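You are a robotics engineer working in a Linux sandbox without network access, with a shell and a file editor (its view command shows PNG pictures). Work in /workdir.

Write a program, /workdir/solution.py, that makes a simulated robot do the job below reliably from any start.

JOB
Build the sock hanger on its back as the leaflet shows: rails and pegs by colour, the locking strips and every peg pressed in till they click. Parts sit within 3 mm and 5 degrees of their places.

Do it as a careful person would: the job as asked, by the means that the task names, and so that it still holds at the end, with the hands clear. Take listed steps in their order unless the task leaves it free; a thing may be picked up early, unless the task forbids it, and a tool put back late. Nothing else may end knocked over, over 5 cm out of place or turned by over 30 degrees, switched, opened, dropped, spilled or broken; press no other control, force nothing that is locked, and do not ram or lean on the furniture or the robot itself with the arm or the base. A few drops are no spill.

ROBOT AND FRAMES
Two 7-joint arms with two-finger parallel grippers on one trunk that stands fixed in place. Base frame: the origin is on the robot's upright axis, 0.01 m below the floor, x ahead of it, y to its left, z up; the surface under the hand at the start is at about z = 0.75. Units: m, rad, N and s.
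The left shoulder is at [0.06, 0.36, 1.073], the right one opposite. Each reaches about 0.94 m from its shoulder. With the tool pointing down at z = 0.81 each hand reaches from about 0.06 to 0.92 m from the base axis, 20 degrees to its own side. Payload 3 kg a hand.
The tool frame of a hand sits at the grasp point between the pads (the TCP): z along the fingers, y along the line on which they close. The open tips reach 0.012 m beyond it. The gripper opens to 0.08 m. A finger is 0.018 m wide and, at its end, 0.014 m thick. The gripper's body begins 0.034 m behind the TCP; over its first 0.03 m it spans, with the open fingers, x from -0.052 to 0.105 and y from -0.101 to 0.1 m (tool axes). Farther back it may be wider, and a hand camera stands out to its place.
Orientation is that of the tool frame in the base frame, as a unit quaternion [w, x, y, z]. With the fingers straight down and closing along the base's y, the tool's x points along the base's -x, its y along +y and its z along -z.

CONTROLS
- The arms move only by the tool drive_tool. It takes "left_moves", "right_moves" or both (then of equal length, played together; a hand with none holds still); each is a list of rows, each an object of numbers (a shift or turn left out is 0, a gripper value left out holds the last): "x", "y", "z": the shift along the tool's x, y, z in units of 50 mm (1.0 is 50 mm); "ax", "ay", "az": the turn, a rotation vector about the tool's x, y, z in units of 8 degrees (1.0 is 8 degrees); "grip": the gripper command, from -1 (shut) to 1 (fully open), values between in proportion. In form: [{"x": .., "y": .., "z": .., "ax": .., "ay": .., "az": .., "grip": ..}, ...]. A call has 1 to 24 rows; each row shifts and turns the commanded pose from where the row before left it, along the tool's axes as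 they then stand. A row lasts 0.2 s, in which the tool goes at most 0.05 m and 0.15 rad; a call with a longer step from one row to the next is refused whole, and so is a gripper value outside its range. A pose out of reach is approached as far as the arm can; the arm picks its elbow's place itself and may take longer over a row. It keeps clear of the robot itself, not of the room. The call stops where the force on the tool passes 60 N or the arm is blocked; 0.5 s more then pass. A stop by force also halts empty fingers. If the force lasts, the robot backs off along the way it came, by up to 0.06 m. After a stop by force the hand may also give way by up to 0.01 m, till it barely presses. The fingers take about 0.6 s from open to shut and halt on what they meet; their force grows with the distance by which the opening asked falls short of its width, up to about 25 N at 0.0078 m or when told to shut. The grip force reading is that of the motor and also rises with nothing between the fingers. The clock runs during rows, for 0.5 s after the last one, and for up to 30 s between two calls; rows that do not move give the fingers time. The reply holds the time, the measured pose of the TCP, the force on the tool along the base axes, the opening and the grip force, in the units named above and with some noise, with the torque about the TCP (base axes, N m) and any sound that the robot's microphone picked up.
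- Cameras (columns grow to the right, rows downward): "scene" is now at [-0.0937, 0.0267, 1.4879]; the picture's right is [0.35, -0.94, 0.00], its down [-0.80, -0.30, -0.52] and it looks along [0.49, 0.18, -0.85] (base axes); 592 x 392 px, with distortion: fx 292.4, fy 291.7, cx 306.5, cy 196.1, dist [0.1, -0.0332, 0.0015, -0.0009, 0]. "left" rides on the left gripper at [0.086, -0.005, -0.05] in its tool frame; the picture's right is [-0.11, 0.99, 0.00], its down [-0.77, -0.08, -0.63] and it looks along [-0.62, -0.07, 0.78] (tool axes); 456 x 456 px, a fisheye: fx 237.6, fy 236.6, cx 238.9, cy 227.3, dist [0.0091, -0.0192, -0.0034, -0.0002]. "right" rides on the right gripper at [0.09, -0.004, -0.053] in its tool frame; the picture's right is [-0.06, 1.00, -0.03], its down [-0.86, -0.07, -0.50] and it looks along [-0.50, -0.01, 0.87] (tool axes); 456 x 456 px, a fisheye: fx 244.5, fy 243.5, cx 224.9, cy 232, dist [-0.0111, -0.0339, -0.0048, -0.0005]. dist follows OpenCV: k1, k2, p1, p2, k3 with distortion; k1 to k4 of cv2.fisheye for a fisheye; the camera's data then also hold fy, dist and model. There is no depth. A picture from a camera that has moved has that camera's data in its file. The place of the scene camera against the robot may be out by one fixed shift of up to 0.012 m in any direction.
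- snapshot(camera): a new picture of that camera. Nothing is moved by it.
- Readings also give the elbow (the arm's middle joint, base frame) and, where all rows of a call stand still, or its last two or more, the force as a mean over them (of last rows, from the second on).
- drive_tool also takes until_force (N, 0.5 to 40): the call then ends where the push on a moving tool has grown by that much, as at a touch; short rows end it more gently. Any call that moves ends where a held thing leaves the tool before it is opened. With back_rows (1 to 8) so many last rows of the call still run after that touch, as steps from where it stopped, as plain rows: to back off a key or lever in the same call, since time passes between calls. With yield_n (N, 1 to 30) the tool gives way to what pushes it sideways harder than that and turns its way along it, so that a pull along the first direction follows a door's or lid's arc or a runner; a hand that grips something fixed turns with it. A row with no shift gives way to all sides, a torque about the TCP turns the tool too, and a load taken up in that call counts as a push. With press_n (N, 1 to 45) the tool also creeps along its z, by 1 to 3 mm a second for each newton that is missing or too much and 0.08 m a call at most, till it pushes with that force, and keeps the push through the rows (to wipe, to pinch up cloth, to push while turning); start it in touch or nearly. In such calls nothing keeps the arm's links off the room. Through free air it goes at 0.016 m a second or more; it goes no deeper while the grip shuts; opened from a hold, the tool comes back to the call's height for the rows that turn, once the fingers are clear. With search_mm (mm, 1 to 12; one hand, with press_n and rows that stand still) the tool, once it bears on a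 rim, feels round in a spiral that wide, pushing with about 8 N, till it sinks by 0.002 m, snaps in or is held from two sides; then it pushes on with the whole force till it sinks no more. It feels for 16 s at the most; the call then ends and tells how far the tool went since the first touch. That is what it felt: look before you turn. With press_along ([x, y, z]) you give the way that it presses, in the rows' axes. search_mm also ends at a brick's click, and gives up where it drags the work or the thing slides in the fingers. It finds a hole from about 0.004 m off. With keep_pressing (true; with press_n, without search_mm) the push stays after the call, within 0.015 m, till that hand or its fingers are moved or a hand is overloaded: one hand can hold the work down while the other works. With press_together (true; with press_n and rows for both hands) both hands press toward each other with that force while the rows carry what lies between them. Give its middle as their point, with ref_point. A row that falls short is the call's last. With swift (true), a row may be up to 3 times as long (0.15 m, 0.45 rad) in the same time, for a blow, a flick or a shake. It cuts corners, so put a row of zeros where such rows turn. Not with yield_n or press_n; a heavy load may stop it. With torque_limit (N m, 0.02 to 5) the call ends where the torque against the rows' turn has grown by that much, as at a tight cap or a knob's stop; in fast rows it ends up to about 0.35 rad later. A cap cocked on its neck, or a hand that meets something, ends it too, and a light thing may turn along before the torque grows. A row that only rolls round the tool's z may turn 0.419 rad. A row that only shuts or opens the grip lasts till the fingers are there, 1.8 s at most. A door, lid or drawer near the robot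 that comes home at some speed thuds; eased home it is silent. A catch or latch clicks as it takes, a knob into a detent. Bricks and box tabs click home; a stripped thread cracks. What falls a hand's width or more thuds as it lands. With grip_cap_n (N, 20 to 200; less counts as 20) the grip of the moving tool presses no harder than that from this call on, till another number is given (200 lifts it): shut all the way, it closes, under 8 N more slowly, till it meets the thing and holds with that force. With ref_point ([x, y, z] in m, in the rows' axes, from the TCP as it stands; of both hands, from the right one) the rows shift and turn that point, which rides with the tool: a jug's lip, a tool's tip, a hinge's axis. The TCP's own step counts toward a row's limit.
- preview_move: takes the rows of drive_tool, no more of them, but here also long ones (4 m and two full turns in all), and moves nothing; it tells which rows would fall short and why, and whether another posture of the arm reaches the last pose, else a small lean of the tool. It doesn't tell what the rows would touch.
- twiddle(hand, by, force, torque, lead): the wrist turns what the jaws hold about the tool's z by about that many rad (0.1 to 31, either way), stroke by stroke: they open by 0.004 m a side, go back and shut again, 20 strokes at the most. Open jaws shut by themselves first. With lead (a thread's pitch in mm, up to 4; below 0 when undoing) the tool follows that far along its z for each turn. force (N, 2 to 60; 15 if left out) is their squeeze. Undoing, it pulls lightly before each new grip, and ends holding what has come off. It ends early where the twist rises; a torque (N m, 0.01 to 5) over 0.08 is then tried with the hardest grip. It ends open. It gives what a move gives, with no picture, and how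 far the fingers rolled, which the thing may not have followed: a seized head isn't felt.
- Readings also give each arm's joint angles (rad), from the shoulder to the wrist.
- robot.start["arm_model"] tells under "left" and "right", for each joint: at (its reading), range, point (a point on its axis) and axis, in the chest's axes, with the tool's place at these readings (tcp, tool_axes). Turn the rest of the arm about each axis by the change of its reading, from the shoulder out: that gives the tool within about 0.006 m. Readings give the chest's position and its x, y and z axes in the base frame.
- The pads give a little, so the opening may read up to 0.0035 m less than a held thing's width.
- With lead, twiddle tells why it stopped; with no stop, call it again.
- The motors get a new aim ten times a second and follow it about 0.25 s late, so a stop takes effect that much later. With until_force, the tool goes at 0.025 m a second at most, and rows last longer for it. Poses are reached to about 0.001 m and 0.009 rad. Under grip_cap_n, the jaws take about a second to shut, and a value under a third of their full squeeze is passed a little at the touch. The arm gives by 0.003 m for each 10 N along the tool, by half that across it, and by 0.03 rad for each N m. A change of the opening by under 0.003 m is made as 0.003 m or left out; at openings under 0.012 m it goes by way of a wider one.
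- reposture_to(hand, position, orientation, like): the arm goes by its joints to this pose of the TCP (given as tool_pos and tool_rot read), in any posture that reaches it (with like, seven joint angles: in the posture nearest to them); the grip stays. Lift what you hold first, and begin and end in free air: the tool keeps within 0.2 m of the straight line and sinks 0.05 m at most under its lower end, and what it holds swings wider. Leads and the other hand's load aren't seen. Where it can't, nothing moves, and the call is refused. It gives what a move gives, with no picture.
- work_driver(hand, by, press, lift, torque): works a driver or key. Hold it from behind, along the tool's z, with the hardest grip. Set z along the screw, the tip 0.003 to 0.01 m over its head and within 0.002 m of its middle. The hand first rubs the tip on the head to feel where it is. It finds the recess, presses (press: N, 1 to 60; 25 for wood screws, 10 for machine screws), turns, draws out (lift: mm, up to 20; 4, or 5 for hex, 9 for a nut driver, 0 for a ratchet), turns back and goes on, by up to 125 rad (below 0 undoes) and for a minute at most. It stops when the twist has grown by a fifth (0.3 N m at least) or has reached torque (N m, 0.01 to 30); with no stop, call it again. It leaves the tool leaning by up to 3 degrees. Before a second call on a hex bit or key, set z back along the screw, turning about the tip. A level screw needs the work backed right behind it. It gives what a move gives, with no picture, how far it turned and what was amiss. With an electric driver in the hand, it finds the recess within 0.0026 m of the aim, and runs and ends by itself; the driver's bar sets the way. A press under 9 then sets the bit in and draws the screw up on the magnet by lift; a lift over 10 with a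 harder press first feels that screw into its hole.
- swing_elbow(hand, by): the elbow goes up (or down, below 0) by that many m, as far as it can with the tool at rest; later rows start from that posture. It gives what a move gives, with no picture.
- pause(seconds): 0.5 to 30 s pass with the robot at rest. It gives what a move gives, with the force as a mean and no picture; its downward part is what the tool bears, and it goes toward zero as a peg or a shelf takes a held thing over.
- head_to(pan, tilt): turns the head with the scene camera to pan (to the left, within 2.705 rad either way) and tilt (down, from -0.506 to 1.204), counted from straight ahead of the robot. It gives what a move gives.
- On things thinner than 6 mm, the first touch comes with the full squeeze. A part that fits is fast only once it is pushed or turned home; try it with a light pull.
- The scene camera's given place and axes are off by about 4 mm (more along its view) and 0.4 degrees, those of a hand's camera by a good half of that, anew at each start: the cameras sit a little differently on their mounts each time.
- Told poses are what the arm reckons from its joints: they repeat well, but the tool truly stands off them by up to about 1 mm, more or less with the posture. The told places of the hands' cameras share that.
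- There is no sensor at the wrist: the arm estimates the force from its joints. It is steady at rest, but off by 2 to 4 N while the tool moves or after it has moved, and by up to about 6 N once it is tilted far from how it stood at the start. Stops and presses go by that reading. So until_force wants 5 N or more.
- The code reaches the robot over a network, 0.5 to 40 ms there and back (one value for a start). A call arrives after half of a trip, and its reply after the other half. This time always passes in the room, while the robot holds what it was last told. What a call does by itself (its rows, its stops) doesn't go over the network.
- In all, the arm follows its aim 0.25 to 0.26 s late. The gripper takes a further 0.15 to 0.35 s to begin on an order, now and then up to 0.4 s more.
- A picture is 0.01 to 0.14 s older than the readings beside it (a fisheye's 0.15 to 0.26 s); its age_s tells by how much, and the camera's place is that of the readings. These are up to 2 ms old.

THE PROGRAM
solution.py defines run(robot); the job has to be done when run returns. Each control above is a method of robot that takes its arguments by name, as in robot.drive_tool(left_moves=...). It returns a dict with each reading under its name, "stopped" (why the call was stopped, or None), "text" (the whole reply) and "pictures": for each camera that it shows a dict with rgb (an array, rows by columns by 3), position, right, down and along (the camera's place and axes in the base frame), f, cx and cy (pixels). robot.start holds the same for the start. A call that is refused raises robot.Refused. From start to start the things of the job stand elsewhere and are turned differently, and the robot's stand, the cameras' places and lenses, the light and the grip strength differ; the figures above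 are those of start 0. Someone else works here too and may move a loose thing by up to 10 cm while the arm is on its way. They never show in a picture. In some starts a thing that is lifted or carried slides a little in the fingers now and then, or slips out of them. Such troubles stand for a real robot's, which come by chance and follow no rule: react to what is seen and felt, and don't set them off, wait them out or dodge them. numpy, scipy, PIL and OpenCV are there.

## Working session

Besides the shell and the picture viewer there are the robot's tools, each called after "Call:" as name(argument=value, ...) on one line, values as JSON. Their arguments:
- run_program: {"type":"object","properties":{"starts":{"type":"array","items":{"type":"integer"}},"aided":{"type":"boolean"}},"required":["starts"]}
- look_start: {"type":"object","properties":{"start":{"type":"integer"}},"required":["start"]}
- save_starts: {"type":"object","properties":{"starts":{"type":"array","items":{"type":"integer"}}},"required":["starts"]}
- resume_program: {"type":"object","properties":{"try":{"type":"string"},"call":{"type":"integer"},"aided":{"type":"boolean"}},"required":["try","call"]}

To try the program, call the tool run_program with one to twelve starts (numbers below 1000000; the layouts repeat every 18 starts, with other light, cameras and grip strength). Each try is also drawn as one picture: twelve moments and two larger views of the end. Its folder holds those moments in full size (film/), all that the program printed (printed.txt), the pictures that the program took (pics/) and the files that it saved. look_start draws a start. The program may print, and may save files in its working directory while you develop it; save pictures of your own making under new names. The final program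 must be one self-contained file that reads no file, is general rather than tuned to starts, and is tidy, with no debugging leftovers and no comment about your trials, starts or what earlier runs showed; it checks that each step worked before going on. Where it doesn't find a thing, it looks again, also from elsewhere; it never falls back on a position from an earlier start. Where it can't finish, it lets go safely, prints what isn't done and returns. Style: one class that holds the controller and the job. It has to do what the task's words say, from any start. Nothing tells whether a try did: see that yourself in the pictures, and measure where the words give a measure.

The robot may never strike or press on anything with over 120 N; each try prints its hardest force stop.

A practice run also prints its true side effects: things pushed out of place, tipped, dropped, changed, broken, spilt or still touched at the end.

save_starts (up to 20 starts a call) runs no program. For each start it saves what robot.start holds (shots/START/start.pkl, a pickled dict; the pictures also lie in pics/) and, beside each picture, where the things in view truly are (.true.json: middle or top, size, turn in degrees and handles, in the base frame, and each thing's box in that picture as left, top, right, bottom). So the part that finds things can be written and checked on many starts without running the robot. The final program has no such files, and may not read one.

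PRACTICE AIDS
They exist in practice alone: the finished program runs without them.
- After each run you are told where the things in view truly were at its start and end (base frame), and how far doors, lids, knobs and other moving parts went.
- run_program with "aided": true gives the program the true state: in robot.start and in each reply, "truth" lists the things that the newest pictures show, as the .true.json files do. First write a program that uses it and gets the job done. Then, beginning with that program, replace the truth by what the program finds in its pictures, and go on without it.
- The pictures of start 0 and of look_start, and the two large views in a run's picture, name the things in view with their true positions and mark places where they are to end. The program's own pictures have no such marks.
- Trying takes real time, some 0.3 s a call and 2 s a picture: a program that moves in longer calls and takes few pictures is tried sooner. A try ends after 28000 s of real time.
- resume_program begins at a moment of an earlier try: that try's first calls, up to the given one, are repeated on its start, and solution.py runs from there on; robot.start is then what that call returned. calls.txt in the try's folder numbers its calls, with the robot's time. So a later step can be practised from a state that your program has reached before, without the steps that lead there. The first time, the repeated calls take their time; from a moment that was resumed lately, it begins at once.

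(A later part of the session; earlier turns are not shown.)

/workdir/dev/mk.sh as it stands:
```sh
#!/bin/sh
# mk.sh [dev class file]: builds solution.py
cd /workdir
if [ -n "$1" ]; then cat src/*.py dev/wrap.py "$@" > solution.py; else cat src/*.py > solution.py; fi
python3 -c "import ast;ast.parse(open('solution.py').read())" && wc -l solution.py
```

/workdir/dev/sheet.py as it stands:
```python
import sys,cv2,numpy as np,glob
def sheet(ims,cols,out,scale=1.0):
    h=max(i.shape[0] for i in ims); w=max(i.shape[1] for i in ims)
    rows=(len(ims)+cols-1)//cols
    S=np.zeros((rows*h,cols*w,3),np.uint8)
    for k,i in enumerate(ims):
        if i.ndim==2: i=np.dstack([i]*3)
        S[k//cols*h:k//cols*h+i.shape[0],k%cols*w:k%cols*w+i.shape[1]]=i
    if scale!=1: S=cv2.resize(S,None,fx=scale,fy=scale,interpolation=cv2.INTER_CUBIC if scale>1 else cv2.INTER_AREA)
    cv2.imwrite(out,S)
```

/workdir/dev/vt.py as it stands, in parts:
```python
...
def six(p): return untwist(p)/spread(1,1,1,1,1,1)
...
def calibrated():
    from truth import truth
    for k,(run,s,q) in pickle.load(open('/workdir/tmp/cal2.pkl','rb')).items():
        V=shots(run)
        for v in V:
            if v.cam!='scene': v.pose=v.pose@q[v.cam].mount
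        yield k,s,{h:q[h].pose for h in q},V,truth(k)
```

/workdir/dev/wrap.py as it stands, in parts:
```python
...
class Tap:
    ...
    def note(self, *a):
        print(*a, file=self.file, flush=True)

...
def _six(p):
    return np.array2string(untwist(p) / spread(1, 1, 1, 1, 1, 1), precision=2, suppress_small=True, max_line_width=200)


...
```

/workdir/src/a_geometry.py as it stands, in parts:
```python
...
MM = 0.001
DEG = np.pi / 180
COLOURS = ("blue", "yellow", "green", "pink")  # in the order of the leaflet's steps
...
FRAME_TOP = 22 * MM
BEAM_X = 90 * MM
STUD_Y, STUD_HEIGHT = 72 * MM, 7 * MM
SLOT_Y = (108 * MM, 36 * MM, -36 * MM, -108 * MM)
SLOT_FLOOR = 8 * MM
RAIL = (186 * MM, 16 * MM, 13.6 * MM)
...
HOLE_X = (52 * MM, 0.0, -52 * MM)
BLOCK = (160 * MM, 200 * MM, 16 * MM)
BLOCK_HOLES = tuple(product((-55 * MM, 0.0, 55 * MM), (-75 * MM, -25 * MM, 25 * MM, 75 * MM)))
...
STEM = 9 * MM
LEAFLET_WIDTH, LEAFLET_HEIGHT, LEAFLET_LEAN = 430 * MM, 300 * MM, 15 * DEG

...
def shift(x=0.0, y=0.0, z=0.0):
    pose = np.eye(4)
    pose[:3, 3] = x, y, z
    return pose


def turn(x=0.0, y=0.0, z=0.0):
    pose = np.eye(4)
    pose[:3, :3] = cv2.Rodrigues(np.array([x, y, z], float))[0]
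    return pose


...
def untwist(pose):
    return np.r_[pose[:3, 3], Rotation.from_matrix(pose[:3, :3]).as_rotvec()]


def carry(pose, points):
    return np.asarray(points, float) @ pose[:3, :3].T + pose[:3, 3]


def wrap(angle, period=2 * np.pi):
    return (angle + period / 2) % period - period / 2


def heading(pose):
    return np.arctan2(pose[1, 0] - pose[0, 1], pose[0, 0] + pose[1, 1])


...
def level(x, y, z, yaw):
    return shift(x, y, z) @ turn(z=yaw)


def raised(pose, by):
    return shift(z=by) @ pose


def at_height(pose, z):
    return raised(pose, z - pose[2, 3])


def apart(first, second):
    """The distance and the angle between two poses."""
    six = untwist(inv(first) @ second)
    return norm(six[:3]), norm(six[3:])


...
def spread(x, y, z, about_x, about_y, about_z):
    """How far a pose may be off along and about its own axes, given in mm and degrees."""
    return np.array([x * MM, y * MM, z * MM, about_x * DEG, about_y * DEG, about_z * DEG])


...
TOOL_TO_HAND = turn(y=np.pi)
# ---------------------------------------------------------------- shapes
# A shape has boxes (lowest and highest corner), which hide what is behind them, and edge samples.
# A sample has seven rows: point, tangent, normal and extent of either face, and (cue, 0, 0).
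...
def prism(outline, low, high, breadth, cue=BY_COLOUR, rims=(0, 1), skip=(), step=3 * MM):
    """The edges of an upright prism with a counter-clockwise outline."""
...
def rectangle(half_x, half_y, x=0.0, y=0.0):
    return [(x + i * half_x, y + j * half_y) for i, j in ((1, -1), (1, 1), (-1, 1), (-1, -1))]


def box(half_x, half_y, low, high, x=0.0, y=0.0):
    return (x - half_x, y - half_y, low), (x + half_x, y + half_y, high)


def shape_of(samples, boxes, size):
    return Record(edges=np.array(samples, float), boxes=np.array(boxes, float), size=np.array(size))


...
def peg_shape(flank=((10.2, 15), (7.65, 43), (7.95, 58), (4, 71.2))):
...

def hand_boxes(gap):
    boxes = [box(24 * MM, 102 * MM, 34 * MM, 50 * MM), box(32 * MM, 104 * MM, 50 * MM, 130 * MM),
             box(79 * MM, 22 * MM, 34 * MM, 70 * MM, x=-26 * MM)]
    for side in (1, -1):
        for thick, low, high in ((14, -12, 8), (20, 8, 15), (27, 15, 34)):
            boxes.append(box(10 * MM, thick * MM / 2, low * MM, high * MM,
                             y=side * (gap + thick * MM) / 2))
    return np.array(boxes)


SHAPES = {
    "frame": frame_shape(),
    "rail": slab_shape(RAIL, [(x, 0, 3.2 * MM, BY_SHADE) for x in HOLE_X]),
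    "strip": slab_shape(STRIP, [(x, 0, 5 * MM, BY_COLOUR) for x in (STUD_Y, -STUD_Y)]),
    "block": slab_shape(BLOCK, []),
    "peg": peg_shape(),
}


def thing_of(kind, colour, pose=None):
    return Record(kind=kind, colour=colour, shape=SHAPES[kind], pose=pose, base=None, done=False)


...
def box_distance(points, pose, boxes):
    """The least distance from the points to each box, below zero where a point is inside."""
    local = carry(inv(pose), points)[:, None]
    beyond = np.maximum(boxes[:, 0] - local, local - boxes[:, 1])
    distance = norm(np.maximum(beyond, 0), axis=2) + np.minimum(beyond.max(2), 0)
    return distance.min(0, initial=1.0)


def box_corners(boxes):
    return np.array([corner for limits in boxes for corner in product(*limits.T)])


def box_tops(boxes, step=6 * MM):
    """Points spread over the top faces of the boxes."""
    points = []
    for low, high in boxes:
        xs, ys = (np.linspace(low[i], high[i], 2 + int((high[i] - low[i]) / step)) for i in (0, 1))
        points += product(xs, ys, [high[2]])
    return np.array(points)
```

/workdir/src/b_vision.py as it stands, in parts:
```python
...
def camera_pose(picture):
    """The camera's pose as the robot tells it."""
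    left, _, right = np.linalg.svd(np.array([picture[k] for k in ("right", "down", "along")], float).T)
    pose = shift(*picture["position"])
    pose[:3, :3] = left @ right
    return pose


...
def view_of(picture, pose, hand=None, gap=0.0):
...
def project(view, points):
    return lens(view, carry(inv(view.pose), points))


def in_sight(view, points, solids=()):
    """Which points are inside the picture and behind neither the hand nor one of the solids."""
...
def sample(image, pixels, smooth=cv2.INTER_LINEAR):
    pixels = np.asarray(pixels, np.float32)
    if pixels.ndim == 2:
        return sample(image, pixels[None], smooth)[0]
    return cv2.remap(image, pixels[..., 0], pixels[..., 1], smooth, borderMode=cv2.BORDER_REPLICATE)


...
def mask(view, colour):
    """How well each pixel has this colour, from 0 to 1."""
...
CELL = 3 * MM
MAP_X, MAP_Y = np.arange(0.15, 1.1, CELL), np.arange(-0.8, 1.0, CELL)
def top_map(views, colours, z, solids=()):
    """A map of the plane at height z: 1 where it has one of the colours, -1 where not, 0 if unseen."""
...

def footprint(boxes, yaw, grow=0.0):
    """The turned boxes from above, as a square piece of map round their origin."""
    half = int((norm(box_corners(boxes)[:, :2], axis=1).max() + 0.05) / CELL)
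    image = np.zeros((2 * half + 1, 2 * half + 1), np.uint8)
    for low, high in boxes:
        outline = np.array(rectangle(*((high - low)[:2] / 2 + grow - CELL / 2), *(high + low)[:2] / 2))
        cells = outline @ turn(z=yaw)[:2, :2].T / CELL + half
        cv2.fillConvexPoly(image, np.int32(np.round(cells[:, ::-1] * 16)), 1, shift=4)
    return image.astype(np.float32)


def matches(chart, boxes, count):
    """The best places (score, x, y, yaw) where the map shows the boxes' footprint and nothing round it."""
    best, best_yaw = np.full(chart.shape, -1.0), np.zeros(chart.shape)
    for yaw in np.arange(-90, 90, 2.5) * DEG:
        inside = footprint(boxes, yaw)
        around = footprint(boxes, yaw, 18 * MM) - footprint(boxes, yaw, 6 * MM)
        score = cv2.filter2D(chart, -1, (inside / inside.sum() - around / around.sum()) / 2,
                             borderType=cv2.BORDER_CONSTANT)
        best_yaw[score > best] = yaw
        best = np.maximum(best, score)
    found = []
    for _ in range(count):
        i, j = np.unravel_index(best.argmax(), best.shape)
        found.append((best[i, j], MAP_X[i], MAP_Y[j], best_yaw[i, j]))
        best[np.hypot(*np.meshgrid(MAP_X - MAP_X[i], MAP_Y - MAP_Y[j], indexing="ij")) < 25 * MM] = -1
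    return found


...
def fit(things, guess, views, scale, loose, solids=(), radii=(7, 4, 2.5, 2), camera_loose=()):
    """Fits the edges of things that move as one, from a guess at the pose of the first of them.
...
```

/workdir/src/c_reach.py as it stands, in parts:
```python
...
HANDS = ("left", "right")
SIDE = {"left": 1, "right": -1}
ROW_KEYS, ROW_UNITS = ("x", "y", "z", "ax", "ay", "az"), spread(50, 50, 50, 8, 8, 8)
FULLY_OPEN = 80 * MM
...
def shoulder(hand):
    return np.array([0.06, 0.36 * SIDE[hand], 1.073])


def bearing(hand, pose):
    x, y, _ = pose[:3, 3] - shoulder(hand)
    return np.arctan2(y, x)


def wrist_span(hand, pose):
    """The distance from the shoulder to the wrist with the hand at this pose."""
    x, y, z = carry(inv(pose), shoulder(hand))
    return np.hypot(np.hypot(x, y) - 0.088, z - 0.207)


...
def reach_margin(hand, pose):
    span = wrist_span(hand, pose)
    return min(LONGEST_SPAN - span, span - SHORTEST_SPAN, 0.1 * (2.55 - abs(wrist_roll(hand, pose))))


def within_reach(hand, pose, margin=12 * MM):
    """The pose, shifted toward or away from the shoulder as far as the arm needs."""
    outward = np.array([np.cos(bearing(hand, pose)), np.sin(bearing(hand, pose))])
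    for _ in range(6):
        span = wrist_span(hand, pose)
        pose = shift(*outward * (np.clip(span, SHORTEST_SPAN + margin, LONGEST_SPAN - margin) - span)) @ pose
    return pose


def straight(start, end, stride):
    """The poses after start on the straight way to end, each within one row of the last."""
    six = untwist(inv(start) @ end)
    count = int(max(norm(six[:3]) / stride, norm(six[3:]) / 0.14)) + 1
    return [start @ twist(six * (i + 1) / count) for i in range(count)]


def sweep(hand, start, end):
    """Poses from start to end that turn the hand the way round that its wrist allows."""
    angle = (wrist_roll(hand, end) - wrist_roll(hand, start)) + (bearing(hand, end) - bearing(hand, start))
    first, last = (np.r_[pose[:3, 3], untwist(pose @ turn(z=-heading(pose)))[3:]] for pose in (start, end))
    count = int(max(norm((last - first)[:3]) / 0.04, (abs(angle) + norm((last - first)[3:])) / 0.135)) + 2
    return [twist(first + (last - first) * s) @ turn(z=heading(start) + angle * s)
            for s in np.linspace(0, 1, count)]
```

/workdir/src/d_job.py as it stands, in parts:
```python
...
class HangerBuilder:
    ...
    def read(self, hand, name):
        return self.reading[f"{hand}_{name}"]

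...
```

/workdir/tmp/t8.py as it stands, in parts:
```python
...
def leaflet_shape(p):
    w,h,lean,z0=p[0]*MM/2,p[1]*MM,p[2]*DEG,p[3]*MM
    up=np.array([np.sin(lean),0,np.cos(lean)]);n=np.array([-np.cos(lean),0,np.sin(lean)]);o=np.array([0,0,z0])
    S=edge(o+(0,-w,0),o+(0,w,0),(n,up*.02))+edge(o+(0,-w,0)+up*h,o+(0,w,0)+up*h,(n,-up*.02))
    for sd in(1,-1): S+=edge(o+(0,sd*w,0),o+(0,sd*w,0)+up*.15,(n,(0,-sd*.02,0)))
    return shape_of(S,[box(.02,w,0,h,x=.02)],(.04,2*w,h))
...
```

```bash
cd /workdir && python3 - <<'E'
g=open('src/a_geometry.py').read()
g=g.replace("LEAFLET_WIDTH, LEAFLET_HEIGHT, LEAFLET_LEAN = 430 * MM, 300 * MM, 15 * DEG","LEAFLET_WIDTH, LEAFLET_HEIGHT, LEAFLET_LEAN = 420 * MM, 297 * MM, 30 * DEG")
i=g.index('def box_tops');tops=g[i:];g=g[:i].rstrip()+'\n'
g=g.replace('''def shape_of(samples, boxes, size):
    return Record(edges=np.array(samples, float), boxes=np.array(boxes, float), size=np.array(size))
''',tops.rstrip()+'''


def shape_of(samples, boxes, size, skin=None):
    return Record(edges=np.array(samples, float), boxes=np.array(boxes, float), size=np.array(size),
                  skin=box_tops(boxes) if skin is None else skin)
''')
g=g.replace('''def hand_boxes(gap):''','''def leaflet_shape():
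    """The sheet leans back from its foot line, which runs along y."""
    half = LEAFLET_HEIGHT / 2, LEAFLET_WIDTH / 2
    stand = shift(z=4.5 * MM) @ turn(y=LEAFLET_LEAN - np.pi / 2) @ shift(x=half[0])
    samples = np.array(prism(rectangle(*half), -0.01 * MM, 0, 20 * MM, rims=(1,)), float)
    samples[:, :6] = samples[:, :6] @ stand[:3, :3].T
    samples[:, 0] += stand[:3, 3]
    return shape_of(samples, [box(20 * MM, half[1], 0, 5 * MM, x=20 * MM)], (0, LEAFLET_WIDTH, 0),
                    carry(stand, box_tops([box(*half, 0, 0)], 9 * MM)))


def hand_boxes(gap):''')
g=g.replace('''    "peg": peg_shape(),
''','''    "peg": peg_shape(),
    "leaflet": leaflet_shape(),
''')
g=g.replace('''def thing_of(kind, colour, pose=None):
    return Record(kind=kind, colour=colour, shape=SHAPES[kind], pose=pose, base=None, done=False)''','''def thing_of(kind, colour, number=""):
    """A thing on the table. Its base is the frame or the block, if it sits in one of them."""
    return Record(name=f"{colour} {kind} {number}".strip(), kind=kind, colour=colour, shape=SHAPES[kind],
                  pose=None, base=None)''')
g=g.replace("# A shape has boxes (lowest and highest corner), which hide what is behind them, and edge samples.","# A shape has boxes (lowest and highest corner), which hide what is behind them, a skin of points\n# that the hands keep clear of, and edge samples.")
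open('src/a_geometry.py','w').write(g)
v=open('src/b_vision.py').read()
i=v.index('def footprint');j=v.index('    found = []\n    for _ in range(count)')
v=v[:i]+'''def footprint(boxes, yaw, half, grow=0.0):
    """The turned boxes from above, as a square piece of map round their origin."""
    image = np.zeros((2 * half + 1, 2 * half + 1), np.uint8)
    for low, high in boxes:
        outline = np.array(rectangle(*((high - low)[:2] / 2 + grow - CELL / 2), *(high + low)[:2] / 2))
        cells = outline @ turn(z=yaw)[:2, :2].T / CELL + half
        cv2.fillConvexPoly(image, np.int32(np.round(cells[:, ::-1] * 16)), 1, shift=4)
    return image.astype(np.float32)


def matches(chart, boxes, count, upright=False):
    """The best places (score, x, y, yaw) where the map shows the boxes' footprint and nothing round it.

    An upright thing covers the map behind it too.
    """
    best, best_yaw = np.full(chart.shape, -1.0), np.zeros(chart.shape)
    half = int((norm(box_corners(boxes)[:, :2], axis=1).max() + 0.05) / CELL)
    outer = boxes - [(0, 0, 0), (30 * MM * upright, 0, 0)]
    for yaw in np.arange(-90, 90, 2.5) * DEG / (1 + upright):
        inside = footprint(boxes, yaw, half)
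        around = np.maximum(footprint(outer, yaw, half, 18 * MM * (1 + upright))
                            - footprint(boxes, yaw, half, 6 * MM), 0)
        score = cv2.filter2D(chart, -1, (inside / inside.sum() - around / around.sum()) / 2,
                             borderType=cv2.BORDER_CONSTANT)
        best_yaw[score > best] = yaw
        best = np.maximum(best, score)
'''+v[j:]
open('src/b_vision.py','w').write(v)
E
cat > tmp/t9.py <<'E'
exec(open('/workdir/dev/vt.py').read())
for k,s,F,V,T in calibrated():
    z=F['right'][2,3];t0=time.time()
    # scene camera shifted onto the frame
    fr=thing_of('frame','white');S=V[0]
    sc,x,y,yaw=matches(top_map([S],['white'],z+.011),fr.shape.boxes*s,1)[0]
    r=fit([fr],level(x,y,z,yaw),[S],s,spread(8,8,12,.1,.1,3),radii=(9,6,4,2,2));d=F['left'][:3,3]-r.pose[:3,3];S.pose=shift(*d)@S.pose
    lf=thing_of('leaflet','white');m=matches(top_map([S],['white'],z),lf.shape.boxes,1,True)[0];g=level(m[1],m[2],z,m[3])
    r=fit([lf],g,[S],1,spread(15,15,.3,.1,.1,3),radii=(9,5,3,2))
    r2=fit([lf],r.pose,[v for v in V if v.tag=='frame'],1,spread(10,10,.3,.1,.1,2),radii=(9,5,3,2))
    mb=matches(top_map([S],['wood',*COLOURS],z+.016),SHAPES['block'].boxes*s,3)
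    P=[(t['name'].split()[0],level(*t['centre'][:2],z+.0072*s,(t['yaw']+90)*DEG)) for t in T if 'peg' in t['name']]
    c=np.mean([p[:2,3] for _,p in P],0)
    print(k,d*1000,'leaf %.2f'%m[0],six(inv(g)@r.pose)[[0,1,5]],'%.2f'%r.support,six(inv(r.pose)@r2.pose)[[0,1,5]],'%.2f'%r2.support,'block',[(round(float(m[0]),2),int(norm(c-m[1:3])*1000)) for m in mb],end=' ')
    W=[v for v in V if v.tag=='block']
    m=matches(top_map(W,['wood',*COLOURS],z+.016),SHAPES['block'].boxes*s,1)[0]
    B=fit([thing_of('block','wood')],level(m[1],m[2],z,m[3]),W,s,spread(8,8,.3,.1,.1,3),radii=(12,8,5,3,2));print('%.2f'%B.support,end=' ');B=B.pose
    places=[B@shift(x*s,y*s,(BLOCK[2]-STEM)*s) for x,y in BLOCK_HOLES];errs=[];marg=[];t0=time.time()
    for i,p in enumerate(places):
        sol=[(q,SHAPES['peg'].boxes*s) for q in places if q is not p]
        pts=carry(p,[(0,0,h*MM*s) for h in (45,50,55,60,65)])
        votes=[np.mean(np.concatenate([sample(mask(v,c),project(v,pts))[in_sight(v,pts,sol)] for v in W])) for c in COLOURS]
        col=COLOURS[np.argmax(votes)];peg=thing_of('peg',col);marg.append(np.diff(sorted(votes))[-1])
        best=max((fit([peg],p@turn(z=a*DEG),W,s,spread(.5,.5,.3,.1,.1,15),sol,radii=(3,2,2)) for a in range(0,180,30)),key=lambda r:r.share)
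        tr=[(c,q) for c,q in P if apart(q,p)[0]<.01]
        if tr: errs.append(999 if tr[0][0]!=col else wrap(heading(best.pose)-heading(tr[0][1]),np.pi)/DEG)
    print('yaw err max %.1f'%np.abs(errs).max(),'margin %.2f'%min(marg),'%.1fs'%(time.time()-t0))
E
python3 tmp/t9.py
```

```text
0 [-2.54  1.98 -7.87] leaf 0.85 [-5.34 -0.49 -0.45] 0.97 [-4.47  0.32 -0.39] 0.92 block [(0.67, 9), (0.61, 20), (0.57, 960)] 0.66 yaw err max 4.0 margin 0.75 1.9s
1 [ 2.82 -4.35  1.79] leaf 0.76 [-2.59 -2.67 -0.85] 0.81 [-5.89 -2.34  1.1 ] 0.86 block [(0.56, 21), (0.55, 823), (0.55, 18)] 0.65 yaw err max 2.6 margin 0.96 1.9s
2 [-3.75  5.77 -2.66] leaf 0.87 [-4.75 -0.36  0.08] 0.51 [-1.55  0.07 -0.15] 0.90 block [(0.68, 8), (0.61, 966), (0.58, 33)] 0.68 yaw err max 3.2 margin 0.95 2.0s
3 [-13.87  -7.05   6.48] leaf 0.73 [-1.25 -1.58 -1.03] 0.89 [-4.82 -1.87  0.32] 0.66 block [(0.59, 17), (0.58, 15), (0.55, 41)] 0.72 yaw err max 3.0 margin 0.95 1.9s
4 [ 7.73 11.51  0.49] leaf 0.83 [-2.85  4.38 -0.2 ] 0.71 [-4.    1.48 -0.87] 0.82 block [(0.66, 15), (0.55, 28), (0.54, 902)] 0.71 yaw err max 2.0 margin 0.99 2.0s
5 [-16.18  -4.39  -2.17] leaf 0.75 [-5.18 -5.87 -0.63] 0.74 [-6.08 -2.64 -0.37] 0.65 block [(0.65, 11), (0.57, 898), (0.57, 969)] 0.69 yaw err max 3.2 margin 0.95 2.0s
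6 [  1.36 -12.36  -1.97] leaf 0.87 [-6.08  0.86 -0.24] 0.51 [ 3.09 -2.67  0.31] 0.65 block [(0.63, 1058), (0.59, 897), (0.57, 37)] 0.69 yaw err max 2.5 margin 0.85 1.9s
7 [-12.75   4.17  -1.04] leaf 0.80 [-2.02 -0.71  1.55] 0.69 [-8.09  0.05 -1.27] 0.63 block [(0.6, 32), (0.59, 13), (0.56, 859)] 0.72 yaw err max 2.7 margin 0.91 2.0s
8 [ 0.63 14.43  4.01] leaf 0.72 [-4.62  6.53 -0.05] 0.95 [-5.11  3.63 -0.42] 0.83 block [(0.63, 898), (0.55, 883), (0.54, 11)] 0.71 yaw err max 2.6 margin 0.84 1.9s
9 [-16.03   6.01  -4.2 ] leaf 0.82 [-3.16  2.48 -0.57] 1.00 [-7.09 -3.96  0.15] 0.63 block [(0.62, 13), (0.59, 38), (0.59, 892)] 0.72 yaw err max 3.0 margin 0.86 2.0s
10 [-2.18  7.46 -1.9 ] leaf 0.60 [-3.8  -1.16  0.01] 0.93 [-5.64 -0.15  0.  ] 0.84 block [(0.62, 5), (0.56, 22), (0.51, 912)] 0.73 yaw err max 2.5 margin 0.98 2.0s
11 [-4.21 -0.57 -0.08] leaf 0.83 [-4.98 -0.67 -0.57] 0.59 [-0.31  2.06  0.03] 0.57 block [(0.6, 861), (0.6, 26), (0.55, 16)] 0.70 yaw err max 3.1 margin 0.87 2.0s
12 [-4.37 -6.   -5.3 ] leaf 0.81 [-8.43  0.5  -0.67] 0.52 [-0.01  0.16  0.22] 0.92 block [(0.65, 11), (0.61, 16), (0.57, 902)] 0.70 yaw err max 4.1 margin 0.97 1.9s
14 [ 0.08 -8.8   1.31] leaf 0.84 [-6.29 -5.07 -0.33] 0.50 [-0.95 -1.53 -0.79] 0.76 block [(0.68, 14), (0.61, 30), (0.59, 957)] 0.61 yaw err max 2.3 margin 0.95 2.0s
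```

```bash
cd /workdir && cat > src/d_job.py <<'E'


# ---------------------------------------------------------------- the job

GRIPS = {  # in mm and degrees: the fingertips' heights over the underside, offsets, pitches, rolls
    "rail": Record(tips=(3, 5.5), offsets=range(-75, 76, 15), pitches=range(-12, 13, 4), rolls=range(-12, 13, 6)),
    "strip": Record(tips=(3,), offsets=range(-100, 101, 20), pitches=range(-12, 13, 4), rolls=range(-12, 13, 6)),
    "peg": Record(tips=(41, 48), offsets=(0,), pitches=range(-16, 17, 4), rolls=(0,)),
}
ENTRY = {"rail": FRAME_TOP - SLOT_FLOOR, "strip": STUD_HEIGHT, "peg": STEM}  # how deep a part goes in
ON_TABLE = spread(4, 4, 1, 0.2, 0.2, 2)


class HangerBuilder:
    def __init__(self, robot):
        self.robot = robot
        self.reading = robot.start
        self.hand = None  # the hand at work; the other one is parked
        self.load = self.hold = None  # the part in that hand, and its pose there
        self.mounts = dict.fromkeys((*HANDS, "scene"), np.eye(4))
        self.scale, self.table = 1.0, 0.745
        self.frame, self.block = thing_of("frame", "white"), thing_of("block", "wood")
        self.leaflet = thing_of("leaflet", "white")
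        self.rails = [thing_of("rail", colour) for colour in COLOURS]
        self.strips = [thing_of("strip", "orange", number) for number in (1, 2)]
        self.things = [self.frame, self.block, self.leaflet, *self.rails, *self.strips]
        self.steps = []

    # ------------------------------------------------------------ what is where

    def group(self, base):
        return [base] + [thing for thing in self.things if thing.base is base]

    def others(self, *but):
        return [thing for thing in self.things if thing.pose is not None and thing not in but]

    def size(self, thing):
        return 1.0 if thing is self.leaflet else self.scale

    def solids(self, *but):
        return [(thing.pose, thing.shape.boxes * self.size(thing)) for thing in self.others(*but)]

    def obstacles(self, *but):
        return np.concatenate([np.zeros((0, 3))] + [carry(thing.pose, thing.shape.skin * self.size(thing))
                                                    for thing in self.others(*but)])

    def note_pose(self, thing, pose):
        for rider in self.group(thing)[1:]:
            rider.pose = pose @ inv(thing.pose) @ rider.pose
        thing.pose = pose

    def seat_in(self, holder, kind, colour, x, y, z, yaw=0.0):
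        return Record(holder=holder, kind=kind, colour=colour, part=None,
                      place=level(*np.array([x, y, z]) * self.scale, yaw))

    # ------------------------------------------------------------ moving

    def read(self, name):
        return self.reading[f"{self.hand}_{name}"]

    def pose(self):
        pose = shift(*self.read("tool_pos"))
        pose[:3, :3] = Rotation.from_quat(np.roll(self.read("tool_rot"), -1)).as_matrix()
        return pose @ TOOL_TO_HAND

    def drive(self, way=(), gap=None, stride=45 * MM, still=0, **options):
        """Moves the hand through the poses. Returns why it was stopped, or None."""
        poses = [self.pose()]
        for pose in way:
            poses += straight(poses[-1], pose, stride)
        tools = [pose @ TOOL_TO_HAND for pose in poses]
        rows = [dict(zip(ROW_KEYS, (untwist(inv(a) @ b) / ROW_UNITS).tolist())) for a, b in zip(tools, tools[1:])]
        rows += [{} for _ in range(still if rows else max(still, 1))]
        if gap is not None:
            rows[0]["grip"] = float(np.clip(2 * gap / FULLY_OPEN - 1, -1, 1))
        for first in range(0, len(rows), 24):
            self.reading = self.robot.drive_tool(**{f"{self.hand}_moves": rows[first:first + 24]}, **options)
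            if self.reading["stopped"]:
                break
        if self.load:
            self.load.pose = self.pose() @ self.hold
        return self.reading["stopped"]

    def lifted_clear(self, pose, points, gap):
        """The pose, raised till the hand and its load are well clear of the points."""
        points = points[norm(points[:, :2] - pose[:2, 3], axis=1) < 0.27]
        while True:
            pose = within_reach(self.hand, pose)
            room = box_distance(points, pose, hand_boxes(gap)).min()
            if self.load:
                boxes = self.load.shape.boxes * self.scale + np.array([(-8, -8, 0), (8, 8, 100)]) * MM
                room = min(room, box_distance(points, pose @ self.hold, boxes).min())
            if room > 12 * MM:
                return pose
            pose = raised(pose, 5 * MM)

    def travel(self, goal, gap=None):
        """Goes to the goal as low as the things on the way allow, and comes to rest there."""
        points, start = self.obstacles(self.load), self.pose()
        way = [self.lifted_clear(pose, points, max(gap or 0, self.read("finger_gap")))
               for pose in sweep(self.hand, start, goal)]
        heights = np.array([pose[2, 3] for pose in way])
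        heights = np.maximum.reduce([heights, np.r_[heights[1:], 0], np.r_[0, heights[:-1]]])
        heights = np.minimum(np.maximum.accumulate(heights), np.maximum.accumulate(heights[::-1])[::-1])
        way = [within_reach(self.hand, at_height(pose, z)) for pose, z in zip(way, heights)]
        if self.drive(way + run_in(within_reach(self.hand, goal)), gap, still=2):
            raise RuntimeError(f"the {self.hand} arm was stopped on its way")

    def park(self):
        self.travel(level(*shoulder(self.hand), 65 * DEG * SIDE[self.hand]) @ shift(0.46, 0, -0.03))

    def use(self, hand):
        if self.hand not in (None, hand):
            self.park()
        self.hand = hand

    # ------------------------------------------------------------ looking

    def look(self, camera=None):
        camera = camera or self.hand
        picture = self.robot.snapshot(camera=camera)["pictures"][camera]
        pose = camera_pose(picture) @ self.mounts[camera]
        if camera == "scene":
            return view_of(picture, pose)
        return view_of(picture, pose, self.pose(), self.read("finger_gap"))

    def look_at(self, pose, height=0.15, aside=0.0, yaw=0, pitch=0):
        over = level(*pose[:2, 3], self.table + height, bearing(self.hand, pose) + yaw * DEG)
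        self.travel(over @ shift(0.01, aside) @ turn(y=pitch * DEG), None if self.load else FULLY_OPEN)
        return self.look()

    def measure(self, thing, views, guess=None, loose=ON_TABLE, radii=(7, 4, 2.5, 2), least=0.4):
        """Fits a thing, with all that sits in it, near where it is expected. Tells whether it is there."""
        group = self.group(thing)
        result = fit(group, thing.pose if guess is None else guess, views, self.size(thing), loose,
                     self.solids(*group), radii)
        if result.support > least:
            self.note_pose(thing, result.pose)
        return result.support > least

    def guesses(self, thing, views):
        """Poses on the table at which the views show the thing's outline."""
        colours = {member.colour for member in self.group(thing)} | set(COLOURS if thing is self.block else ())
        boxes = thing.shape.boxes * self.size(thing)
        chart = top_map(views, colours, self.table + 0.8 * thing.shape.size[2],
                        self.solids(*self.others(self.load)))
        poses = [level(x, y, self.table, yaw)
                 for score, x, y, yaw in matches(chart, boxes, 4, thing is self.leaflet) if score > 0.35]
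        twins = [other for other in self.others(thing) if (other.kind, other.colour) == (thing.kind, thing.colour)]
        return [pose for pose in poses if apart(pose, self.frame.pose)[0] < 0.72
                and all(apart(pose, twin.pose)[0] > 28 * MM for twin in twins)]

    def search(self, thing, views):
        """Finds a thing anywhere on the table: in the given views, or else from elsewhere."""
        wide = dict(loose=spread(8, 8, 1, 0.2, 0.2, 3), radii=(12, 8, 5, 3, 2))
        for aside in (None, 0.0, 0.25, 0.5, -0.25):
            if aside is not None:
                views = [self.look_at(shift(y=aside * SIDE[self.hand]) @ self.frame.pose, 0.22), self.look("scene")]
            close = [view for view in views if view.hand is not None]
            for guess in self.guesses(thing, views)[:2]:
                if (self.measure(thing, close, guess, **wide)
                        or self.measure(thing, [self.look_at(guess)], guess, **wide)):
                    return
        raise RuntimeError(f"the {thing.name} is nowhere to be seen")

    # ------------------------------------------------------------ the survey

    def spot_frame(self, view):
        """Finds the frame before its size and the table's height are known."""
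        chart = top_map([view], ["white"], self.table + FRAME_TOP / 2)
        (_, x, y, yaw), size = max((matches(chart, self.frame.shape.boxes * k, 1)[0], k)
                                   for k in (0.88, 0.94, 1.0, 1.06, 1.12))
        result = fit([self.frame], level(x, y, self.table, yaw), [view], size, spread(8, 8, 0.1, 0.3, 0.3, 3),
                     radii=(10, 7, 4, 2, 2), camera_loose=np.r_[np.full(6, 1e-6), 0.1])
        if result.support > 0.5:
            self.frame.pose, self.scale = result.pose, result.scale
        return result.support > 0.5

    def find_frame(self):
        pan, head_tilt = self.reading["head pan, tilt"]
        for turned in (0.0, 0.35, -0.35):
            if turned:
                self.reading = self.robot.head_to(pan=pan + turned, tilt=head_tilt)
            if self.spot_frame(self.look("scene")):
                return
        raise RuntimeError("the frame is nowhere to be seen")

    def calibrate(self):
        """Fits the hand camera's mount, the kit's scale and the table's height to views of the frame."""
        views = [self.look_at(self.frame.pose, *where) for where in (
            (0.21, 0, 0, -8), (0.13, 0, -75, 20), (0.11, -0.08, 0, 0), (0.11, 0.08, 0, 0), (0.13, 0, 75, 20),
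            (0.08, 0, 20, -12))]
        camera_loose = np.r_[spread(1.6, 1.6, 3, 0.25, 0.25, 0.25), 0.06]
        for view in views:
            if self.spot_frame(view):
                result = fit([self.frame], self.frame.pose, views, self.scale, spread(8, 8, 20, 0.2, 0.2, 3),
                             radii=(14, 10, 6, 3, 2, 2), camera_loose=camera_loose)
                if result.support > 0.6:
                    break
        else:
            raise RuntimeError("the frame can't be measured")
        self.frame.pose, self.scale, self.mounts[self.hand] = result.pose, result.scale, result.mount
        self.table = result.pose[2, 3]
        for view in views:
            view.pose = view.pose @ result.mount
        return views

    def colour_at(self, points, views, solids=()):
        votes = [np.mean(np.concatenate([[0], *(sample(mask(view, colour), project(view, points))
                                                [in_sight(view, points, solids)] for view in views)]))
                 for colour in COLOURS]
        return COLOURS[np.argmax(votes)] if max(votes) > 0.3 else None

    def find_seats(self, views):
        """Lists the leaflet's steps. The marks on the frame's spine tell which rail goes where."""
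        marks = [self.colour_at(carry(self.frame.pose, box_tops([box(4 * MM, 8 * MM, 0, 6 * MM, y=y)]) * self.scale),
                                views) for y in SLOT_Y]
        if set(marks) != set(COLOURS):
            raise RuntimeError("the colour marks on the frame can't be read")
        self.steps = [
            [self.seat_in(self.frame, "rail", colour, 0, y, SLOT_FLOOR) for colour, y in zip(marks, SLOT_Y)],
            [self.seat_in(self.frame, "strip", "orange", x, 0, FRAME_TOP, np.pi / 2) for x in (BEAM_X, -BEAM_X)],
            *([self.seat_in(rail, "peg", rail.colour, x, 0, RAIL[2] - STEM) for x in HOLE_X] for rail in self.rails)]

    def find_pegs(self):
        views = [self.look_at(self.block.pose, 0.17, 0, yaw, pitch) for yaw, pitch in ((55, 10), (0, 0), (-50, 10))]
        self.measure(self.block, views)
        self.stands = [self.seat_in(self.block, "peg", None, x, y, BLOCK[2] - STEM) for x, y in BLOCK_HOLES]
        solids = [(self.block.pose @ stand.place, SHAPES["peg"].boxes * self.scale) for stand in self.stands]
        for i, stand in enumerate(self.stands):
            pose, around = solids[i][0], solids[:i] + solids[i + 1:]
            colour = self.colour_at(carry(pose, [(0, 0, z * MM) for z in range(42, 63, 4)]), views, around)
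            if colour:
                peg = stand.part = thing_of("peg", colour, i + 1)
                peg.base, peg.pose = self.block, max(
                    (fit([peg], pose @ turn(z=yaw * DEG), views, self.scale, spread(0.2, 0.2, 0.1, 0.1, 0.1, 15),
                         around, (3, 2, 2)) for yaw in range(0, 180, 30)), key=lambda result: result.share).pose
                self.things.append(peg)

    def survey(self):
        for hand in HANDS:
            self.use(hand)
        self.park()
        self.find_frame()
        self.search(self.block, [self.look("scene"), *self.calibrate()])
        self.find_pegs()
        self.use("left")
        views = [self.look("scene"), *self.calibrate()]
        self.find_seats(views[1:])
        views += [self.look_at(shift(0.03, aside) @ self.frame.pose, 0.19) for aside in (0.26, 0.48)]
        for thing in (self.leaflet, *self.rails, *self.strips):
            self.search(thing, views)

    # ------------------------------------------------------------ choosing a grip

    def strain(self, hand, pose, gap, points):
        """A cost that grows as a pose gets hard to reach or comes close to other things."""
        reach = min(reach_margin(hand, pose), reach_margin(hand, raised(pose, 45 * MM)))
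        if reach < 3 * MM:
            return np.inf
        room = box_distance(points, pose, hand_boxes(gap))
        shortfall = 1 - np.array([reach / (25 * MM), room[:3].min() / (14 * MM), room[3:].min() / (4 * MM)])
        return np.maximum(shortfall, 0) ** 3 @ (3, 8, 5) + 0.1 * abs(wrap(heading(pose) - bearing(hand, pose)))

    def best_grip(self, part, seat):
        """The easiest way to take the part and set it in the seat with one hand."""
        choice, width = GRIPS[part.kind], part.shape.size[1] * self.scale
        target, points = seat.holder.pose @ seat.place, self.obstacles(part)
        here, there = (points[norm(points - pose[:3, 3], axis=1) < 0.24] for pose in (part.pose, target))
        best = Record(cost=np.inf)
        for hand, tip, offset, pitch in sorted(product(HANDS, choice.tips, choice.offsets, choice.pitches),
                                               key=lambda option: abs(option[2]) / 30 + abs(option[3]) / 8):
            cost = abs(offset) / 30 + abs(pitch) / 8 + 0.3 * (hand != self.hand) + 0.3 * (tip != choice.tips[0])
            if cost > best.cost:
                continue
            grip = shift(offset * MM, 0, (tip * self.scale + 12 + abs(pitch) / 8) * MM) @ turn(y=pitch * DEG)
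            extra, end = min((self.strain(hand, target @ turn(z=end) @ grip, width + 8 * MM, there), end)
                             for end in (0, np.pi))
            for start, roll, play in product((0, np.pi), choice.rolls, (18, 11, 6)):
                total, gap = cost + extra + abs(roll) / 4 + 8 / play - 8 / 18, width + play * MM
                if total < best.cost:
                    grasp = turn(z=start) @ raised(grip, (gap / 2 + 10 * MM) * abs(roll) * DEG) @ turn(x=roll * DEG)
                    total += self.strain(hand, part.pose @ grasp, gap, here)
                    if total < best.cost:
                        best = Record(cost=total, part=part, seat=seat, hand=hand, grasp=grasp, gap=gap,
                                      hold=inv(turn(z=start) @ grip), turned=turn(z=end - start),
                                      info=(tip, offset, pitch, roll, play))
        return best

    # ------------------------------------------------------------ handling a part

    def holds(self, part):
        return abs(self.read("finger_gap") - part.shape.size[1] * self.scale) < 2.5 * MM

    def take(self, plan):
        """Grips the part and lifts it. Tells whether it is in the hand."""
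        part, expected = plan.part, plan.part.pose
        self.use(plan.hand)
        self.travel(part.pose @ plan.grasp @ shift(z=50 * MM), plan.gap)
        views = [self.look()]
        if not self.measure(part.base or part, views):
            self.search(part.base or part, views)
            return False
        if np.any(np.array(apart(part.pose, expected)) > (6 * MM, 5 * DEG)):
            return False
        grasp = part.pose @ plan.grasp
        self.drive(run_in(grasp @ shift(z=38 * MM)))
        if not self.drive([grasp], until_force=12):
            self.drive(gap=0.0)
            if self.holds(part):
                self.load, self.hold, part.base = part, inv(self.pose()) @ part.pose, None
                self.gripped()
                self.drive([raised(self.pose(), 16 * MM)], stride=6 * MM)
                return True
            self.drive(gap=plan.gap)
        self.drive([grasp @ shift(z=50 * MM)])
        return False

    def gripped(self):
        pass

    def line_up(self, plan):
        """Brings the held part just over its seat. Returns the hand's pose with the part home."""
        part, seat = plan.part, plan.seat
        base = seat.holder.base or seat.holder
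        entry = ENTRY[part.kind] * self.scale
        for height in (75 * MM if part.kind == "peg" else 35 * MM, 10 * MM):
            self.travel(raised(seat.holder.pose @ seat.place @ plan.turned @ inv(self.hold), entry + height))
            views = [self.look()]
            self.measure(part, views, loose=spread(0.3, 0.7, 0.3, 0.4, 0.3, 2) if part.kind == "peg"
                         else spread(5, 1, 3, 0.5, 3, 0.5), radii=(10, 6, 3, 2, 2))
            self.hold = inv(self.pose()) @ part.pose
            self.measure(base, views)
            if seat.holder is not base:
                self.measure(seat.holder, views, loose=spread(0.5, 0.5, 0.2, 0.1, 0.1, 0.3), radii=(3, 2))
        home = seat.holder.pose @ seat.place @ plan.turned @ inv(self.hold)
        self.drive(run_in(raised(home, entry + 4 * MM)))
        return home


def run(robot):
    HangerBuilder(robot).build()
E
python3 - <<'E'
c=open('/workdir/src/c_reach.py').read()
c=c.replace("margin=12 * MM","margin=3 * MM")
c+='''

def run_in(goal):
    """The last two poses of a way. The arm rounds off small steps, so the last one is kept large."""
    return [raised(goal, 5 * MM) @ turn(x=1.5 * DEG), goal]
'''
open('/workdir/src/c_reach.py','w').write(c)
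v=open('/workdir/src/b_vision.py').read()
v=v.replace('''        best[np.hypot(*np.meshgrid(MAP_X - MAP_X[i], MAP_Y - MAP_Y[j], indexing="ij")) < 25 * MM] = -1
''','''        local = np.stack(np.meshgrid(MAP_X - MAP_X[i], MAP_Y - MAP_Y[j], indexing="ij"), -1)
        local = abs(local @ turn(z=best_yaw[i, j])[:2, :2])
        best[(local < box_corners(boxes)[:, :2].max(0) + 10 * MM).all(2)] = -1
''')
open('/workdir/src/b_vision.py','w').write(v)
E
cat > dev/x_first.py <<'E'

class Dev(HangerBuilder):
    def over(self, home):
        return _six(inv(home) @ self.pose())
    def gripped(self):
        self.drive(still=2); TAP.tag = 'gripped'; v = self.look()
        fit([self.load], self.load.pose, [v], self.scale, spread(5, 1, 3, 0.5, 4, 2)); TAP.tag = ''
    def build(self):
        self.survey()
        for si, step in enumerate(self.steps[:4]):
            while any(s.part is None for s in step):
                plan = min((self.best_grip(p, s) for s in step if s.part is None for p in self.things
                            if (p.kind, p.colour) == (s.kind, s.colour) and p.base is not self.frame), key=lambda p: p.cost)
                part = plan.part
                TAP.note('==', part.name, plan.hand, '%.2f' % plan.cost, plan.info)
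                if not self.take(plan):
                    print('missed', part.name); return
                home = self.line_up(plan); TAP.note('   lined', self.over(home))
                self.drive([raised(home, -2 * MM)], until_force=7); TAP.note('   down', self.over(home))
                if part.kind != 'rail':
                    for f in (8, 15, 22, 30, 37, 45) if si < 3 else (45,):
                        self.drive(still=5, press_n=f); TAP.note('   pressed', f, self.over(home))
                        if 'click' in self.reading['text']:
                            TAP.note([l for l in self.reading['text'].split('\n') if 'click' in l]); break
                    self.drive(); TAP.note('   rest', self.over(home))
                self.load = None
                self.drive(gap=part.shape.size[1] * self.scale + 8 * MM)
                self.drive([raised(home, 55 * MM)], still=2)
                part.pose = plan.seat.holder.pose @ plan.seat.place @ plan.turned
                TAP.tag = 'check'; v = [self.look()]; TAP.tag = ''
                self.measure(self.frame, v)
                self.measure(part, v, loose=spread(3, 3, 6, 2, 4, 2))
                TAP.note('   seated', _six(inv(plan.seat.holder.pose @ plan.seat.place @ plan.turned) @ part.pose))
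                part.pose = plan.seat.holder.pose @ plan.seat.place @ plan.turned
                plan.seat.part, part.base = part, self.frame
        # reach test
        h = self.hand
        for r in (.76, .78, .79, .80, .81, .82, .4, .32, .30, .28, .26, .24, .4):
            g = level(*shoulder(h)[:2], .9, SIDE[h] * .6) @ shift(x=r)
            self.drive([raised(self.pose(), .05)] + sweep(h, raised(self.pose(), .05), g) if r == .76 else [g], still=1)
            TAP.note('reach', r, '%.4f %.4f' % (wrist_span(h, g), wrist_span(h, self.pose())), self.over(g), self.read('joint angles'))
E
dev/mk.sh dev/x_first.py
```

```text
1034 solution.py
```

Call:
run_program(starts=[9])

```text
start 9: the program ran to its end; ended at 444 s after 304 calls; force stops 0; side effects: none; picture: runs/007_start9/film.png
truly, at the start (base frame, m): hanger frame middle [0.519, -0.018, 0.761], turned -90.0 degrees; blue rail middle [0.484, 0.348, 0.755], turned 116.0 degrees; yellow rail middle [0.63, 0.428, 0.755], turned 93.0 degrees; green rail middle [0.546, 0.185, 0.755], turned 97.0 degrees; pink rail middle [0.674, -0.019, 0.755], turned -180.0 degrees; blue swivel peg middle [0.683, -0.347, 0.789], turned -14.0 degrees; blue swivel peg middle [0.51, -0.314, 0.789], turned -152.0 degrees; blue swivel peg middle [0.607, -0.418, 0.789], turned 17.0 degrees; yellow swivel peg middle [0.645, -0.382, 0.789], turned -132.0 degrees; yellow swivel peg middle [0.581, -0.313, 0.789], turned -94.0 degrees; yellow swivel peg middle [0.548, -0.279, 0.789], turned 22.0 degrees; green swivel peg middle [0.543, -0.349, 0.789], turned -110.0 degrees; green swivel peg middle [0.575, -0.383, 0.789], turned -26.0 degrees; green swivel peg middle [0.651, -0.312, 0.789], turned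 -51.0 degrees; pink swivel peg middle [0.586, -0.243, 0.789], turned -146.0 degrees; pink swivel peg middle [0.618, -0.278, 0.789], turned -44.0 degrees
truly, at the end (base frame, m): hanger frame middle [0.544, -0.003, 0.761], turned -90.0 degrees; blue rail middle [0.545, 0.099, 0.762], turned 90.0 degrees; yellow rail middle [0.544, 0.031, 0.762], turned 90.0 degrees; green rail middle [0.544, -0.037, 0.762], turned 90.0 degrees; pink rail middle [0.543, -0.105, 0.762], turned -90.0 degrees; blue swivel peg middle [0.545, 0.099, 0.794], turned -90.0 degrees; blue swivel peg middle [0.495, 0.1, 0.794], turned -90.0 degrees; blue swivel peg middle [0.594, 0.099, 0.794], turned 88.0 degrees; yellow swivel peg middle [0.544, 0.031, 0.794], turned -90.0 degrees; yellow swivel peg middle [0.593, 0.031, 0.794], turned -91.0 degrees; yellow swivel peg middle [0.495, 0.031, 0.794], turned 90.0 degrees; green swivel peg middle [0.542, -0.348, 0.789], turned -110.0 degrees; green swivel peg middle [0.575, -0.383, 0.789], turned -26.0 degrees; green swivel peg middle [0.651, -0.312, 0.789], turned -51.0 degrees; pink swivel peg middle [0.586, -0.243, 0.789], turned -146.0 degrees; pink swivel peg middle [0.618, -0.277, 0.789], turned -44.0 degrees
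```

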